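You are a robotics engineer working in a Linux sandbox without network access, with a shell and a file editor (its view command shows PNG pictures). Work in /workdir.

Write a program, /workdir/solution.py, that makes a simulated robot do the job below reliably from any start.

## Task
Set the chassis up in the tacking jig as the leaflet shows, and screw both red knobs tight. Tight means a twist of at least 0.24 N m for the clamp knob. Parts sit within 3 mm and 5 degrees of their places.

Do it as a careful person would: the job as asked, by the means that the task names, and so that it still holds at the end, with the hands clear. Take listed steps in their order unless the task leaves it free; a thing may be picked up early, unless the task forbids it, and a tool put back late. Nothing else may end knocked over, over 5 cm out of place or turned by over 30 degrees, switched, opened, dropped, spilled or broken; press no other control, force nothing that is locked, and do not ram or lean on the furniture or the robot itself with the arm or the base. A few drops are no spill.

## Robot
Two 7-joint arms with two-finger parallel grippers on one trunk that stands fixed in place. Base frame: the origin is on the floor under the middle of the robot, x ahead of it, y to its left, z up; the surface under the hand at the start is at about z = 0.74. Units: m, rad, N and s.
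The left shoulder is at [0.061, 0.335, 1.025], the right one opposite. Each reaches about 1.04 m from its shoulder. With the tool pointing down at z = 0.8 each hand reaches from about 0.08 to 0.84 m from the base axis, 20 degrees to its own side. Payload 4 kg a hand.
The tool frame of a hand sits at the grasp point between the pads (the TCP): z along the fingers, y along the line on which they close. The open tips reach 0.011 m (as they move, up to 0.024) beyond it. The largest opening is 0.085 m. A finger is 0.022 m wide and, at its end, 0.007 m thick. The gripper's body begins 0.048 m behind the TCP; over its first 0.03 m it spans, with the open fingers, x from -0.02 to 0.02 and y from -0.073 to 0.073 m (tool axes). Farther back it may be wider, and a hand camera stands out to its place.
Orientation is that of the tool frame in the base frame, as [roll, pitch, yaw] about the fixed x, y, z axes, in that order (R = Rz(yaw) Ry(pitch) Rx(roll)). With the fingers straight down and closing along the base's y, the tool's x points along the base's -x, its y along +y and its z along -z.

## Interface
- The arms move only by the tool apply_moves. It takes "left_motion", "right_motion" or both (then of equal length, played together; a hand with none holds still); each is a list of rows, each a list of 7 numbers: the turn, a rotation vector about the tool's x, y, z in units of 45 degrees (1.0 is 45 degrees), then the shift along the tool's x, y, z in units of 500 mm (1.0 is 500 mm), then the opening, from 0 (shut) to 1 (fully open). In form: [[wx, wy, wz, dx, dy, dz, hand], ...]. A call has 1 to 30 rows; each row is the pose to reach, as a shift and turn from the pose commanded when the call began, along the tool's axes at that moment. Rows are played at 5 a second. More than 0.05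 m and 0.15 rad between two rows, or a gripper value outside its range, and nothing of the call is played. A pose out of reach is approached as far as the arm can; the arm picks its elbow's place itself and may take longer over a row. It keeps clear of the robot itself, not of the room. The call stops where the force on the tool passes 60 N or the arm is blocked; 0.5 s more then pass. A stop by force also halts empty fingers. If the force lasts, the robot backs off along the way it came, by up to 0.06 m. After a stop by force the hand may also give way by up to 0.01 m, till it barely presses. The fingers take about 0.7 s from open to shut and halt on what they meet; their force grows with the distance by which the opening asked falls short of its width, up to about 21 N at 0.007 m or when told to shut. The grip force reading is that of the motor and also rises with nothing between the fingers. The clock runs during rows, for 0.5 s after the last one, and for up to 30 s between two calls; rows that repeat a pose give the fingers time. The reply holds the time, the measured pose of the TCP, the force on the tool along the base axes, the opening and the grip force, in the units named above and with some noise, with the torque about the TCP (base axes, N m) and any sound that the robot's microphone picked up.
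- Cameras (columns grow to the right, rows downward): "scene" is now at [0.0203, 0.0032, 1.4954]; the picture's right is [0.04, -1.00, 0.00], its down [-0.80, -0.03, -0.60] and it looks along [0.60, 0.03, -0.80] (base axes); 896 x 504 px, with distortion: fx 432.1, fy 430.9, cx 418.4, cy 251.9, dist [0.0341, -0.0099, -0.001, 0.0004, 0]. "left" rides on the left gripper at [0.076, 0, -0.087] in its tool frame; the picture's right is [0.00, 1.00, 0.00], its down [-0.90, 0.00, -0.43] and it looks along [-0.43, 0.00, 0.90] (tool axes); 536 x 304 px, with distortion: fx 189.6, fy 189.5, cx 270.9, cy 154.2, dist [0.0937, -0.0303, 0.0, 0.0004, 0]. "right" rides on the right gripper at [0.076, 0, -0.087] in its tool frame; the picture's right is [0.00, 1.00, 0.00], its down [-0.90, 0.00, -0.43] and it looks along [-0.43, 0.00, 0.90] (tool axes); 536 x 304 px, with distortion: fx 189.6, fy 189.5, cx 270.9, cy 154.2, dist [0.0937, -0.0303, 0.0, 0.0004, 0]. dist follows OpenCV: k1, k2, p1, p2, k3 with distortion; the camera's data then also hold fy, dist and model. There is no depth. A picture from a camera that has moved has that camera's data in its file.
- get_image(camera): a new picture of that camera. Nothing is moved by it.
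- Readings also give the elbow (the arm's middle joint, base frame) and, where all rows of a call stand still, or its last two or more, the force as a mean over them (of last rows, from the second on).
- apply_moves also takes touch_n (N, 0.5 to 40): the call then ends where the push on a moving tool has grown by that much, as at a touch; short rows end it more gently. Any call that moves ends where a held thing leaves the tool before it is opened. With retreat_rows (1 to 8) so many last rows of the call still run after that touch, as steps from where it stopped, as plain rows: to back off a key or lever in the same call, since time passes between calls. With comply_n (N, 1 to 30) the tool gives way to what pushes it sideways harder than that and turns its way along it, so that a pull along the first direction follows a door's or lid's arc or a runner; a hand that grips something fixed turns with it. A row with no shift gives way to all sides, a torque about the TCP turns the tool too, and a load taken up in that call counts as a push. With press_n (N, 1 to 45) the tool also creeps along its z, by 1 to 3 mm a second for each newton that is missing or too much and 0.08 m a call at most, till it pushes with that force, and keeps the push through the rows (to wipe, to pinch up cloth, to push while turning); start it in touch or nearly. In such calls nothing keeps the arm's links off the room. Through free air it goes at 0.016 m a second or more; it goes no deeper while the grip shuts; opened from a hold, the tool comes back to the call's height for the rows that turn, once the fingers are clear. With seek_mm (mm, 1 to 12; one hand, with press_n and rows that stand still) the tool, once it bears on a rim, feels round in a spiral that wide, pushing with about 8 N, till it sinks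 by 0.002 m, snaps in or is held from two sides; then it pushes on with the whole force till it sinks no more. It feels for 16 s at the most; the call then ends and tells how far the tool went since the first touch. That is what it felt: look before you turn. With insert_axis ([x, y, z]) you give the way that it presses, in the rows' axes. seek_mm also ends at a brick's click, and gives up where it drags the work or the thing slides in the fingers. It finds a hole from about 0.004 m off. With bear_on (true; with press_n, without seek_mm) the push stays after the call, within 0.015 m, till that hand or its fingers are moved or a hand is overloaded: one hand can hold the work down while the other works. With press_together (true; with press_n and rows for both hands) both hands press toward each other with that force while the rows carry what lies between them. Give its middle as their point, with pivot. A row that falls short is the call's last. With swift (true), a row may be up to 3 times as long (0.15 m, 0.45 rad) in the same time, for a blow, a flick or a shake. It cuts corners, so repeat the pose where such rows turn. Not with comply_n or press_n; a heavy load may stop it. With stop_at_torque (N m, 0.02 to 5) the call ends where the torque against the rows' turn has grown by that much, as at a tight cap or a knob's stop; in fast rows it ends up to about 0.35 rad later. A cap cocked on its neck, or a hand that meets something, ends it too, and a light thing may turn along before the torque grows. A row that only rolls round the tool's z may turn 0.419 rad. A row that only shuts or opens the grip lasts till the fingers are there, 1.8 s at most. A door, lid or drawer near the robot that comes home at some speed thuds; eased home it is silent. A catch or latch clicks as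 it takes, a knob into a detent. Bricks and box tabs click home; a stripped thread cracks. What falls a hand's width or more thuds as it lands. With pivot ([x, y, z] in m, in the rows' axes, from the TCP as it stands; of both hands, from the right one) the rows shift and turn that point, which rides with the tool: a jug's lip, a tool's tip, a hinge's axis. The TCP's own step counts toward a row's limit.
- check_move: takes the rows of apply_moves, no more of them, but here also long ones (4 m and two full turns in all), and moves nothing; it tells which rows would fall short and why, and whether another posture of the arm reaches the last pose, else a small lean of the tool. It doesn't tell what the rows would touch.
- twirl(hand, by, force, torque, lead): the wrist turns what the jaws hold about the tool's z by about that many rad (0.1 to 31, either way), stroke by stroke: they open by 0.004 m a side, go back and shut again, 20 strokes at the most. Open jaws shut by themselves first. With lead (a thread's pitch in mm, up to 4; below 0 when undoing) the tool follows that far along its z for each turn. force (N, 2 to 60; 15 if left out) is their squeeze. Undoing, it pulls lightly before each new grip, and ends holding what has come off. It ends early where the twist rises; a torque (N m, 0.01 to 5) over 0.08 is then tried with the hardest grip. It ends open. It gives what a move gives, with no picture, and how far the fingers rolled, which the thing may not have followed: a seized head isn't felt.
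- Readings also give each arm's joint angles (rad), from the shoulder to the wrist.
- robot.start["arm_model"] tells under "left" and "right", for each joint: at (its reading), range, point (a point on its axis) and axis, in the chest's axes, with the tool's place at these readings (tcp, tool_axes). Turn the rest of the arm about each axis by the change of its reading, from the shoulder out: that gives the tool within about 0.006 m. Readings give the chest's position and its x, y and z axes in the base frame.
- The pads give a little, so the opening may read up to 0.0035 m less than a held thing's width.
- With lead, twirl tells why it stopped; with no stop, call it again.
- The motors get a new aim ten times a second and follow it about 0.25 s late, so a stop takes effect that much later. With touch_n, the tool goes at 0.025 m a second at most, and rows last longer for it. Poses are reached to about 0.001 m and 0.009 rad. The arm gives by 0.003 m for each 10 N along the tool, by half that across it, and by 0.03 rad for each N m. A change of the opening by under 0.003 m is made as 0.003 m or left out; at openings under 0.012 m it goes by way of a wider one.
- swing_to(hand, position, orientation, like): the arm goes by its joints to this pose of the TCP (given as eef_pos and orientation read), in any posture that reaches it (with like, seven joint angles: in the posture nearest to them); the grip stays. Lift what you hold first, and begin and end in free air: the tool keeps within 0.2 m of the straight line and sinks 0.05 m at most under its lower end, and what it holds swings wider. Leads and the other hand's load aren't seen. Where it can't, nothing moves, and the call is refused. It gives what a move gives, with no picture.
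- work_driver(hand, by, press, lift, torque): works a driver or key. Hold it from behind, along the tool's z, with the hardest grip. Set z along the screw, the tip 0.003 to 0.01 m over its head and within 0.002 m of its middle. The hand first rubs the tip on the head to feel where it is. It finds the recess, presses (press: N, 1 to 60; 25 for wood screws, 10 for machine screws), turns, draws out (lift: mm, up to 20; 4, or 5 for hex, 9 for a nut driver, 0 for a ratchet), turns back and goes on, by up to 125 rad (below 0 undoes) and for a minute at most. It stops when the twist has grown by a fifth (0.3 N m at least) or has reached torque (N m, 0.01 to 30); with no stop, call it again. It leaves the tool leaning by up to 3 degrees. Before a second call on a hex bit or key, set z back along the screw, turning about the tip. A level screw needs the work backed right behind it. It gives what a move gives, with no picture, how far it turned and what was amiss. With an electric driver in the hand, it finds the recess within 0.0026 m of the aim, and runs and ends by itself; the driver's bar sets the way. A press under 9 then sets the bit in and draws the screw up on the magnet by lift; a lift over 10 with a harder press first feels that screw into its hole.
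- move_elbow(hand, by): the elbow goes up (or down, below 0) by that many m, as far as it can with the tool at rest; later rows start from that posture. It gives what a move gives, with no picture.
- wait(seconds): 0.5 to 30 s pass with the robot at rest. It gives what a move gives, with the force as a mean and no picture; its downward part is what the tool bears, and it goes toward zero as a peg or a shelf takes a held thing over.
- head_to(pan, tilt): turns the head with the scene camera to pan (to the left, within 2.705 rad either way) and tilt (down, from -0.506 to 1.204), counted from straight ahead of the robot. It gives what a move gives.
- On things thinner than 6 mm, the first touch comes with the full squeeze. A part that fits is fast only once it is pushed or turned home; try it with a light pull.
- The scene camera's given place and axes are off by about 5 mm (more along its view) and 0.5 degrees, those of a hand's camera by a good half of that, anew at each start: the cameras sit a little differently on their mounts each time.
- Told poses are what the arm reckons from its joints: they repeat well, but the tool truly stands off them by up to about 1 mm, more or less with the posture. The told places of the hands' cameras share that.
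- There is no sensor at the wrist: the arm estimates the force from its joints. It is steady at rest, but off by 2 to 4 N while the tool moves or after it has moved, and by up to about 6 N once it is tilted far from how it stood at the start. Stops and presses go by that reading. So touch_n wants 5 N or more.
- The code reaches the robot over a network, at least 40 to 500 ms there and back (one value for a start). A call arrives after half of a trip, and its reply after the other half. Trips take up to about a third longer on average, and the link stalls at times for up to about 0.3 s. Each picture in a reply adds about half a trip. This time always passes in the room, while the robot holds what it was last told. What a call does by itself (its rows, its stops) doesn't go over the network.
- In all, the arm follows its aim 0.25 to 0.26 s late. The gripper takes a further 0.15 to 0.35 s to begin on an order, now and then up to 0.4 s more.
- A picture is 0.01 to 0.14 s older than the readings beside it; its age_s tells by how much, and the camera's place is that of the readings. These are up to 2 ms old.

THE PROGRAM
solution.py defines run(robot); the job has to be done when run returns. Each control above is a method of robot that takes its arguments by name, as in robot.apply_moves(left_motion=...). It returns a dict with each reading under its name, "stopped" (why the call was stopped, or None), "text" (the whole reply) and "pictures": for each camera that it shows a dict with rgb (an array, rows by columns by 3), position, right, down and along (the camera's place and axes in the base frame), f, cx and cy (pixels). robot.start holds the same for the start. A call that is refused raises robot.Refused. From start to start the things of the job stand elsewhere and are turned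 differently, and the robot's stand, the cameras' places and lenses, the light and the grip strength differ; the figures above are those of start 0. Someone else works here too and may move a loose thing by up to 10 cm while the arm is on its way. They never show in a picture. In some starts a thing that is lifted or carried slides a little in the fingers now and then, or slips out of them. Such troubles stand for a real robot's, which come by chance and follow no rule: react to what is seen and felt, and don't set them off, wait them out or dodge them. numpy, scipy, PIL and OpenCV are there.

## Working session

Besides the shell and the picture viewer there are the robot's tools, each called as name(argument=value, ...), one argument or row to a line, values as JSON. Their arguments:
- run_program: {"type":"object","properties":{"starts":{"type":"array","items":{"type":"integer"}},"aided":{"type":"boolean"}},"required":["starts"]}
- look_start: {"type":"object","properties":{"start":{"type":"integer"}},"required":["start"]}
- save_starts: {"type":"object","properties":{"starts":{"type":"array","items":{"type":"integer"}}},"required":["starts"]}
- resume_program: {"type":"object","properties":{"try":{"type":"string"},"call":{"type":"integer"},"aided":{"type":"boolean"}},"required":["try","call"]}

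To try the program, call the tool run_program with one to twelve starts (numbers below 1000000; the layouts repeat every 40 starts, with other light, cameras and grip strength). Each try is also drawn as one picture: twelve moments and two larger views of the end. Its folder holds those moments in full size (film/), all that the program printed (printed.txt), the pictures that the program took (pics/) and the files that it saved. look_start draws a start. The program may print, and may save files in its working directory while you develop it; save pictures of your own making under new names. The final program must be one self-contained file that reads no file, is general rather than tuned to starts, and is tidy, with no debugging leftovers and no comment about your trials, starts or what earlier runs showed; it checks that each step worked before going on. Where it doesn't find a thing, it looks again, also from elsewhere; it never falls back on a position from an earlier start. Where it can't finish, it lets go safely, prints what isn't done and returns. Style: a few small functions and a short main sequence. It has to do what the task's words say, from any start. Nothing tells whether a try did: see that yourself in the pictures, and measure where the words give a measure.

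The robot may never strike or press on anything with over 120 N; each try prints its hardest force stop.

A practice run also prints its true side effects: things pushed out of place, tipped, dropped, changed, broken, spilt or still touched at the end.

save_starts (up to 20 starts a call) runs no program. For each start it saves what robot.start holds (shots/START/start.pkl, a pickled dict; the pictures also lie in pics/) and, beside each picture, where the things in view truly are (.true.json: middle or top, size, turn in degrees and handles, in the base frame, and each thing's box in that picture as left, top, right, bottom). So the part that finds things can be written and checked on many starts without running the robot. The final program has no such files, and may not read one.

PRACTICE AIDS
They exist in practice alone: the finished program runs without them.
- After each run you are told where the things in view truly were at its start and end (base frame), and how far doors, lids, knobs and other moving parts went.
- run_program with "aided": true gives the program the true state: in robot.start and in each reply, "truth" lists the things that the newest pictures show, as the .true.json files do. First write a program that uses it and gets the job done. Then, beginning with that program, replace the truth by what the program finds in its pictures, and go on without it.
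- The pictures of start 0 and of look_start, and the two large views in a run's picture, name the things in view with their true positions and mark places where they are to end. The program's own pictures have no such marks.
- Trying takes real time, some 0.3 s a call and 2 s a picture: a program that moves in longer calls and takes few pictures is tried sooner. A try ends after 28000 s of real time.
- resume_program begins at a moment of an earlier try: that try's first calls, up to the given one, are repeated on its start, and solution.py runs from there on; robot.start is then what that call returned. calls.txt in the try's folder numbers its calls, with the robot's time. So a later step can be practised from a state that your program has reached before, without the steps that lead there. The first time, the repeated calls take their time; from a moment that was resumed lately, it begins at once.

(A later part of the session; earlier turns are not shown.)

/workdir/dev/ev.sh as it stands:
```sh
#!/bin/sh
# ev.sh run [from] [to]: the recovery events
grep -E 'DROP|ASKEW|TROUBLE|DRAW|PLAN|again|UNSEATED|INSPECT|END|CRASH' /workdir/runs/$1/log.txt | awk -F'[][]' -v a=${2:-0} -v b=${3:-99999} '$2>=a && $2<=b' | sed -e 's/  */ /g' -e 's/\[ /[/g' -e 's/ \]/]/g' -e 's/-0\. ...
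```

run_program(
  starts=[56,59,60,61,63,97],
)

```text
start 56: the program ran to its end; ended at 1772 s after 630 calls; force stops 0; side effects: none; picture: runs/031_start56/film.png
truly, at the start (base frame, m): chassis channel middle [0.452, 0.196, 0.76], turned 174.0 degrees; spine plate middle [0.787, 0.284, 0.767], turned -93.0 degrees; vented end wall middle [0.707, 0.346, 0.767], turned -3.0 degrees; arched divider middle [0.702, 0.27, 0.767], turned -3.0 degrees; arched divider middle [0.7, 0.232, 0.767], turned -3.0 degrees; vented end wall middle [0.704, 0.308, 0.767], turned -3.0 degrees; copper backing bar middle [0.452, -0.063, 0.746], turned 103.0 degrees; locating pin middle [0.761, -0.138, 0.762], turned -30.0 degrees; weld boss middle [0.72, -0.473, 0.748], turned 123.0 degrees; heel post middle [0.77, -0.18, 0.775], turned 168.0 degrees; clamp strap middle [0.597, -0.389, 0.745], turned 13.0 degrees; thick washer middle [0.699, -0.361, 0.768], turned -94.0 degrees; copper backing bar middle [0.579, -0.307, 0.746], turned 46.0 degrees; locating pin middle [0.741, 0.045, 0.762], turned 37.0 degrees; weld boss middle [0.635, -0.429, 0.748], turned -47.0 degrees; heel post middle [0.909, -0.354, 0.775], turned 57.0 degrees
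truly, at the end (base frame, m): chassis channel middle [0.621, -0.05, 0.788], turned 90.0 degrees; spine plate middle [0.621, -0.05, 0.789], turned -90.0 degrees; vented end wall middle [0.621, -0.122, 0.789], turned 0.0 degrees; arched divider middle [0.621, -0.074, 0.789], turned 0.0 degrees; arched divider middle [0.621, -0.026, 0.789], turned 0.0 degrees; vented end wall middle [0.621, 0.022, 0.789], turned 0.0 degrees; copper backing bar middle [0.62, 0.022, 0.762], turned 90.0 degrees; heel post middle [0.62, 0.084, 0.783], turned -117.0 degrees; clamp strap middle [0.621, -0.155, 0.813], turned -90.0 degrees; copper backing bar middle [0.62, -0.122, 0.762], turned 90.0 degrees; locating pin middle [0.596, -0.002, 0.77], turned -22.0 degrees; weld boss middle [0.596, -0.002, 0.778], turned -16.0 degrees; heel post middle [0.62, -0.184, 0.783], turned 117.0 degrees; clamp strap middle [0.62, 0.055, 0.813], turned 90.0 degrees; clamp knob middle [0.62, 0.054, 0.832], turned -145.0 degrees; clamp knob middle [0.62, -0.154, 0.832], turned 171.0 degrees
Looking again: the strap slipped out of the fingers
Looking again: the washer slipped out of the fingers
Looking again: the washer slipped out of the fingers
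The chassis is set up and both knobs are tight.
placed 20 jig [620.25 -48.94]

start 59: the program ran to its end; ended at 1744 s after 629 calls; force stops 0; side effects: none; picture: runs/031_start59/film.png
truly, at the start (base frame, m): chassis channel middle [0.518, 0.407, 0.76], turned -1.0 degrees; spine plate middle [0.812, 0.418, 0.767], turned -85.0 degrees; vented end wall middle [0.724, 0.467, 0.767], turned 5.0 degrees; arched divider middle [0.73, 0.391, 0.767], turned 5.0 degrees; arched divider middle [0.733, 0.354, 0.767], turned 5.0 degrees; vented end wall middle [0.727, 0.429, 0.767], turned 5.0 degrees; copper backing bar middle [0.554, -0.148, 0.746], turned 77.0 degrees; locating pin middle [0.479, -0.011, 0.762], turned -128.0 degrees; weld boss middle [0.663, -0.09, 0.748], turned 136.0 degrees; heel post middle [0.617, -0.096, 0.775], turned 123.0 degrees; clamp strap middle [0.505, -0.255, 0.745], turned -90.0 degrees; thick washer middle [0.733, -0.266, 0.768], turned -84.0 degrees; copper backing bar middle [0.511, 0.214, 0.746], turned 118.0 degrees; locating pin middle [0.501, -0.077, 0.762], turned -69.0 degrees; weld boss middle [0.676, 0.05, 0.768], turned 4.0 degrees; heel post middle [0.932, -0.137, 0.775], turned 53.0 degrees
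truly, at the end (base frame, m): chassis channel middle [0.669, 0.1, 0.788], turned -90.0 degrees; spine plate middle [0.67, 0.1, 0.789], turned 90.0 degrees; vented end wall middle [0.67, 0.028, 0.789], turned 0.0 degrees; arched divider middle [0.67, 0.076, 0.789], turned 0.0 degrees; arched divider middle [0.67, 0.124, 0.789], turned 0.0 degrees; vented end wall middle [0.67, 0.172, 0.789], turned 0.0 degrees; copper backing bar middle [0.67, 0.028, 0.762], turned 90.0 degrees; locating pin middle [0.646, 0.148, 0.77], turned -167.0 degrees; weld boss middle [0.646, 0.148, 0.778], turned 134.0 degrees; heel post middle [0.67, 0.234, 0.783], turned 93.0 degrees; clamp strap middle [0.671, 0.204, 0.813], turned 90.0 degrees; copper backing bar middle [0.67, 0.172, 0.762], turned 90.0 degrees; locating pin middle [0.694, 0.052, 0.77], turned -107.0 degrees; weld boss middle [0.694, 0.052, 0.778], turned 60.0 degrees; heel post middle [0.67, -0.034, 0.783], turned 54.0 degrees; clamp strap middle [0.67, -0.005, 0.813], turned -88.0 degrees
Looking again: the bar is no longer where it was
The chassis is set up and both knobs are tight.
placed 20 jig [669.89 100.64]

start 60: the program ran to its end; ended at 1570 s after 591 calls; force stops 0; side effects: none; picture: runs/031_start60/film.png
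truly, at the start (base frame, m): chassis channel middle [0.439, 0.214, 0.76], turned -31.0 degrees; spine plate middle [0.729, 0.334, 0.767], turned -99.0 degrees; vented end wall middle [0.654, 0.403, 0.767], turned -9.0 degrees; arched divider middle [0.643, 0.328, 0.767], turned -9.0 degrees; arched divider middle [0.637, 0.29, 0.767], turned -9.0 degrees; vented end wall middle [0.648, 0.365, 0.767], turned -9.0 degrees; copper backing bar middle [0.528, -0.232, 0.746], turned 8.0 degrees; locating pin middle [0.445, -0.386, 0.762], turned -13.0 degrees; weld boss middle [0.656, 0.123, 0.768], turned 90.0 degrees; heel post middle [0.581, -0.461, 0.775], turned -109.0 degrees; clamp strap middle [0.425, 0.005, 0.745], turned -62.0 degrees; thick washer middle [0.7, -0.308, 0.768], turned -89.0 degrees; copper backing bar middle [0.442, -0.24, 0.746], turned -125.0 degrees; locating pin middle [0.664, -0.488, 0.762], turned 112.0 degrees; weld boss middle [0.619, 0.032, 0.768], turned -100.0 degrees; heel post middle [0.494, -0.349, 0.775], turned 166.0 degrees
truly, at the end (base frame, m): chassis channel middle [0.621, -0.001, 0.788], turned -90.0 degrees; spine plate middle [0.621, 0.0, 0.789], turned 90.0 degrees; vented end wall middle [0.621, -0.073, 0.789], turned 0.0 degrees; arched divider middle [0.621, -0.025, 0.789], turned 0.0 degrees; arched divider middle [0.621, 0.023, 0.789], turned 0.0 degrees; vented end wall middle [0.621, 0.071, 0.789], turned 0.0 degrees; copper backing bar middle [0.62, 0.072, 0.762], turned 90.0 degrees; locating pin middle [0.596, 0.048, 0.77], turned 94.0 degrees; weld boss middle [0.596, 0.047, 0.778], turned 30.0 degrees; heel post middle [0.62, -0.134, 0.783], turned -4.0 degrees; clamp strap middle [0.62, 0.104,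 0.813], turned 90.0 degrees; thick washer middle [0.621, 0.104, 0.82], turned -45.0 degrees; copper backing bar middle [0.62, -0.072, 0.762], turned -90.0 degrees; heel post middle [0.62, 0.134, 0.783], turned -104.0 degrees; clamp strap middle [0.62, -0.105, 0.813], turned -90.0 degrees; thick washer middle [0.62, -0.104, 0.82], turned -75.0 degrees
The chassis is set up and both knobs are tight.
placed 20 jig [621.14  -0.86]

start 61: the program ran to its end; ended at 1643 s after 555 calls; force stops 0; side effects: none; picture: runs/031_start61/film.png
truly, at the start (base frame, m): chassis channel middle [0.432, 0.015, 0.76], turned 24.0 degrees; spine plate middle [0.766, 0.362, 0.767], turned -83.0 degrees; vented end wall middle [0.676, 0.408, 0.767], turned 7.0 degrees; arched divider middle [0.685, 0.333, 0.767], turned 7.0 degrees; arched divider middle [0.689, 0.295, 0.767], turned 7.0 degrees; vented end wall middle [0.68, 0.371, 0.767], turned 7.0 degrees; copper backing bar middle [0.518, -0.132, 0.746], turned 27.0 degrees; locating pin middle [0.687, -0.315, 0.762], turned -101.0 degrees; weld boss middle [0.854, -0.327, 0.748], turned -25.0 degrees; heel post middle [0.384, -0.229, 0.775], turned 165.0 degrees; clamp strap middle [0.593, -0.45, 0.745], turned 73.0 degrees; thick washer middle [0.749, -0.326, 0.768], turned -90.0 degrees; copper backing bar middle [0.588, -0.26, 0.746], turned 65.0 degrees; locating pin middle [0.796, -0.089, 0.762], turned -39.0 degrees; weld boss middle [0.539, -0.433, 0.748], turned -71.0 degrees; heel post middle [0.594, -0.203, 0.775], turned -99.0 degrees
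truly, at the end (base frame, m): chassis channel middle [0.67, 0.0, 0.788], turned 90.0 degrees; spine plate middle [0.67, 0.0, 0.789], turned -90.0 degrees; vented end wall middle [0.67, -0.073, 0.789], turned 0.0 degrees; arched divider middle [0.67, -0.024, 0.789], turned 0.0 degrees; arched divider middle [0.67, 0.024, 0.789], turned 0.0 degrees; vented end wall middle [0.67, 0.071, 0.789], turned 0.0 degrees; copper backing bar middle [0.67, 0.072, 0.762], turned 90.0 degrees; locating pin middle [0.694, -0.048, 0.77], turned -26.0 degrees; weld boss middle [0.646, 0.048, 0.778], turned -26.0 degrees; heel post middle [0.67, -0.134, 0.783], turned -120.0 degrees; clamp strap middle [0.67, 0.104, 0.813], turned 90.0 degrees; copper backing bar middle [0.67, -0.072, 0.762], turned 90.0 degrees; locating pin middle [0.646, 0.048, 0.77], turned 35.0 degrees; weld boss middle [0.694, -0.048, 0.778], turned -41.0 degrees; heel post middle [0.67, 0.134, 0.783], turned -114.0 degrees; clamp strap middle [0.67, -0.105, 0.813], turned -90.0 degrees
Looking again: the fingers did not get hold of the bar
The chassis is set up and both knobs are tight.
placed 20 jig [669.2   -0.64]

start 63: the program ran to its end; ended at 1826 s after 568 calls; force stops 0; side effects: none; picture: runs/031_start63/film.png
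truly, at the start (base frame, m): chassis channel middle [0.487, 0.248, 0.76], turned -176.0 degrees; spine plate middle [0.776, 0.307, 0.767], turned -82.0 degrees; vented end wall middle [0.684, 0.351, 0.767], turned 8.0 degrees; arched divider middle [0.695, 0.276, 0.767], turned 8.0 degrees; arched divider middle [0.701, 0.238, 0.767], turned 8.0 degrees; vented end wall middle [0.69, 0.314, 0.767], turned 8.0 degrees; copper backing bar middle [0.505, -0.139, 0.746], turned -147.0 degrees; locating pin middle [0.777, -0.175, 0.762], turned 148.0 degrees; weld boss middle [0.581, 0.008, 0.748], turned -72.0 degrees; heel post middle [0.632, -0.17, 0.775], turned -127.0 degrees; clamp strap middle [0.616, -0.253, 0.745], turned -49.0 degrees; thick washer middle [0.76, -0.339, 0.768], turned -91.0 degrees; copper backing bar middle [0.401, -0.316, 0.746], turned -91.0 degrees; locating pin middle [0.837, 0.077, 0.762], turned -35.0 degrees; weld boss middle [0.47, -0.226, 0.748], turned 19.0 degrees; heel post middle [0.701, -0.365, 0.775], turned -66.0 degrees
truly, at the end (base frame, m): chassis channel middle [0.67, -0.001, 0.788], turned 90.0 degrees; spine plate middle [0.67, -0.001, 0.789], turned -90.0 degrees; vented end wall middle [0.67, -0.073, 0.789], turned 0.0 degrees; arched divider middle [0.67, -0.025, 0.789], turned 0.0 degrees; arched divider middle [0.67, 0.023, 0.789], turned 0.0 degrees; vented end wall middle [0.67, 0.071, 0.789], turned 0.0 degrees; copper backing bar middle [0.67, 0.072, 0.762], turned -90.0 degrees; locating pin middle [0.694, -0.048, 0.77], turned -136.0 degrees; weld boss middle [0.646, 0.047, 0.778], turned -58.0 degrees; heel post middle [0.67, 0.134, 0.783], turned -172.0 degrees; clamp strap middle [0.67, 0.104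, 0.813], turned 90.0 degrees; copper backing bar middle [0.67, -0.072, 0.762], turned -90.0 degrees; locating pin middle [0.646, 0.048, 0.77], turned -123.0 degrees; weld boss middle [0.694, -0.049, 0.778], turned 21.0 degrees; heel post middle [0.67, -0.134, 0.783], turned 24.0 degrees; clamp strap middle [0.67, -0.104, 0.813], turned -90.0 degrees
The chassis is set up and both knobs are tight.
placed 20 jig [670.42  -0.83]

start 97: the program ran to its end; ended at 1911 s after 698 calls; force stops 0; side effects: none; picture: runs/031_start97/film.png
truly, at the start (base frame, m): chassis channel middle [0.422, 0.218, 0.76], turned 63.0 degrees; spine plate middle [0.732, 0.39, 0.767], turned -81.0 degrees; vented end wall middle [0.641, 0.433, 0.767], turned 9.0 degrees; arched divider middle [0.652, 0.358, 0.767], turned 9.0 degrees; arched divider middle [0.658, 0.321, 0.767], turned 9.0 degrees; vented end wall middle [0.646, 0.396, 0.767], turned 9.0 degrees; copper backing bar middle [0.766, 0.107, 0.746], turned -176.0 degrees; locating pin middle [0.536, -0.261, 0.762], turned 137.0 degrees; weld boss middle [0.535, -0.087, 0.748], turned -112.0 degrees; heel post middle [0.722, -0.38, 0.775], turned -37.0 degrees; clamp strap middle [0.551, -0.39, 0.745], turned -16.0 degrees; thick washer middle [0.705, -0.259, 0.768], turned -93.0 degrees; copper backing bar middle [0.38, -0.305, 0.746], turned -38.0 degrees; locating pin middle [0.9, -0.241, 0.762], turned 92.0 degrees; weld boss middle [0.413, -0.131, 0.748], turned -147.0 degrees; heel post middle [0.63, -0.391, 0.775], turned -76.0 degrees
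truly, at the end (base frame, m): chassis channel middle [0.62, 0.05, 0.788], turned 91.0 degrees; spine plate middle [0.621, 0.05, 0.789], turned -90.0 degrees; vented end wall middle [0.621, -0.022, 0.789], turned 0.0 degrees; arched divider middle [0.621, 0.026, 0.789], turned 1.0 degrees; arched divider middle [0.621, 0.074, 0.789], turned 1.0 degrees; vented end wall middle [0.62, 0.122, 0.789], turned 1.0 degrees; copper backing bar middle [0.62, 0.122, 0.762], turned 90.0 degrees; locating pin middle [0.596, 0.098, 0.77], turned -143.0 degrees; weld boss middle [0.596, 0.098, 0.778], turned -108.0 degrees; heel post middle [0.62, 0.184, 0.783], turned 58.0 degrees; clamp strap middle [0.62, -0.055, 0.813], turned -90.0 degrees; thick washer middle [0.62, 0.154, 0.82], turned -50.0 degrees; copper backing bar middle [0.62, -0.022, 0.762], turned 90.0 degrees; locating pin middle [0.644, 0.002, 0.77], turned -132.0 degrees; weld boss middle [0.644, 0.002, 0.778], turned -164.0 degrees; heel post middle [0.62, -0.084, 0.783], turned 12.0 degrees
Looking again: the bar slipped out of the fingers
Looking again: the knob slipped out of the fingers
The chassis is set up and both knobs are tight.
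placed 20 jig [620.16  48.67]
```

```bash
cd /workdir/dev; for s in 56 59 61 97; do echo == $s; ./ev.sh 031_start$s | grep -B1 -A5 TROUBLE; done; grep -c AWKWARD ../runs/031*/log.txt; grep END ../runs/031*/log.txt
```

```text
== 56
[100] PLAN strap left 0.18 lean [0 0] head -9 [0 0 1.5] swing 0 from [0.37 -0.17 0.74] to [0.62 0.06 0.81] seat 855.5
[100] TROUBLE the strap slipped
[104] ASKEW strap 0.92 [367.35 -186.84 742.77] [0 0 1.] False tr [370.45 -172.46 740.] 
[106] again strap 0.89 [-0.28 0.17 2.19] tilt 0 2 
[106] PLAN strap left 0.16 lean [0 0] head -34 [0 0 1.5] swing 0 from [0.37 -0.19 0.74] to [0.62 0.06 0.81] seat 939.6
[112] again strap 0.89 [-0.01 -1.01 -0.39] tilt 0 2 
[112] PLAN strap right 0.25 lean [0 0] head 13 [0 0 1.5] swing 0 from [0.6 -0.39 0.74] to [0.62 -0.15 0.81] seat 984.2
--
[124] PLAN washer right 0.01 lean [0 0] head 0 [0 0 -0.5] swing 0 from [0.7 -0.41 0.77] to [0.62 -0.15 0.82] seat 1062.2
[124] TROUBLE the washer slipped
[128] ASKEW washer 0.64 [695.71 -409.07 766.78] [-0.02 -0.07 1.] True tr [695.75 -412.37 766.] 
[130] again washer 0.54 [-0.23 -0.32 0.04] tilt 7 2 
[130] PLAN washer right 0.03 lean [-0.3 4.] head -15 [0 0 -0.5] swing 0 from [0.7 -0.41 0.77] to [0.46 0 0.74] stop 1111.3
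[132] again washer 0.72 [0.76 1.56 -0.16] tilt 0 2 
[132] PLAN washer right 0.51 lean [0 0] head 45 [0 0 1.5] swing 0 from [0.46 0 0.74] to [0.62 -0.15 0.82] seat 1135.6
[132] TROUBLE the washer slipped
[136] ASKEW washer 0.39 [538.85 -107.89 768.87] [-0.04 0.95 -0.32] True tr [477.07 -60.63 740.] 
[140] ASKEW washer 0.74 [500.24 -156.45 741.08] [0.04 0.03 1.] False tr [500.16 -154.2 740.] 
[142] again washer 0.7 [0.11 -0.27 0.59] tilt 0 2 
[142] PLAN washer right 0.51 lean [0 0] head 15 [0 0 1.5] swing 0 from [0.5 -0.16 0.74] to [0.62 -0.15 0.82] seat 1218.3
[148] again knob 0.88 [-1.61 -0.69 1.04] tilt 0 2 
== 59
[30] again bar 0.48 [-0.38 -0.62 -0.73] tilt 0 2 
[30] TROUBLE the bar is no longer where it was 200.2 161.7
[48] again bar 0.89 [0.34 -0.55 -0.3] tilt 0 2 
[48] PLAN bar left 1.31 lean [-7.5 -7.5] head 32 [24. 0 6.5] swing 0 from [0.5 0.14 0.75] to [0.67 0.17 0.76] seat 295.9
[50] seek [0.68 0.52 -1.04] [-1.8 -0.5 0.5] stopped in row 3 (left hand): it sank and bears again, or is held from two sides; the commanded pose is now the measured one
[52] again bar 0.9 [1.1 -0.79 1.1] tilt 0 2 
[52] PLAN bar left 1.28 lean [7.5 7.5] head -13 [24. 0 6.5] swing 0 from [0.55 -0.15 0.75] to [0.67 0.03 0.76] seat 356.6
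== 61
[32] PLAN bar right 1.3 lean [0 0] head -25 [-36. 0 5.5] swing 0 from [0.59 -0.26 0.75] to [0.67 -0.07 0.76] seat 259.3
[32] TROUBLE the fingers did not get hold of the bar 251.2 270.5
[36] ASKEW bar 0.88 [649.89 -255.63 743.88] [-0.02 0.13 -0.99] False tr [587.19 -260. 740.] 
[38] again bar 0.87 [-0.71 -0.63 1.69] tilt 0 2 
[38] PLAN bar right 1.28 lean [7.5 7.5] head -25 [24. 0 6.5] swing 0 from [0.65 -0.26 0.75] to [0.67 -0.07 0.76] seat 323.0
[40] seek [-0.07 1.07 -0.13] [1.1 1.4 -1.6] stopped in row 3 (right hand): it sank and bears again, or is held from two sides; the commanded pose is now the measured one
[42] again pin 0.62 [0.09 0.29 0.11] tilt 0 2 
== 97
[36] PLAN bar left 1.68 lean [-7.5 -7.5] head 93 [24. 0 6.5] swing 0 from [0.77 0.11 0.75] to [0.62 0.12 0.76] seat 199.1
[36] TROUBLE the bar slipped
[40] ASKEW bar 0.88 [766.95 106.5 748.94] [0 0.01 -1.] False tr [767.18 106.08 740.] 
[42] again bar 0.92 [0.97 -0.07 -2.72] tilt 0 2 
[42] PLAN bar left 1.69 lean [-7.5 -7.5] head 93 [24. 0 6.5] swing 0 from [0.77 0.11 0.75] to [0.62 0.12 0.76] seat 264.3
[46] again bar 0.91 [-0.24 -0.77 0.15] tilt 0 2 
[46] PLAN bar left 1.33 lean [7.5 7.5] head -129 [24. 0 6.5] swing 0 from [0.38 -0.31 0.75] to [0.62 -0.02 0.76] seat 331.8
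--
[156] PLAN knob right 1.18 lean [30. 30.] head 0 [4. 0 7.5] swing 0 from [0.93 -0.3 0.75] to [0.46 0 0.74] stop 1566.5
[156] TROUBLE the knob slipped
[160] ASKEW knob 0.85 [934.07 -299.31 747.21] [-0.02 0.03 1.] False tr [928.64 -298.48 740.] 
[162] again knob 0.89 [-1.78 0.11 2.23] tilt 0 2 
[162] PLAN knob right 1.22 lean [30. 30.] head 0 [4. 0 7.5] swing 0 from [0.93 -0.3 0.75] to [0.46 0 0.74] stop 1615.6
[164] again knob 0.87 [-0.32 0.12 0.11] tilt 0 2 
[164] PLAN knob left 0.03 lean [0 0] head -45 [0 0 4.5] swing 0 from [0.46 0 0.75] to [0.62 -0.06 0.82] seat 1658.3
../runs/031_start56/log.txt:0
../runs/031_start59/log.txt:0
../runs/031_start60/log.txt:0
../runs/031_start61/log.txt:0
../runs/031_start63/log.txt:0
../runs/031_start97/log.txt:0
../runs/031_start56/log.txt:[158] END 2202 cpu 255
../runs/031_start59/log.txt:[158] END 2228 cpu 285
../runs/031_start60/log.txt:[138] END 2005 cpu 199
../runs/031_start61/log.txt:[138] END 2109 cpu 220
../runs/031_start63/log.txt:[136] END 2141 cpu 182
../runs/031_start97/log.txt:[168] END 2346 cpu 259
```

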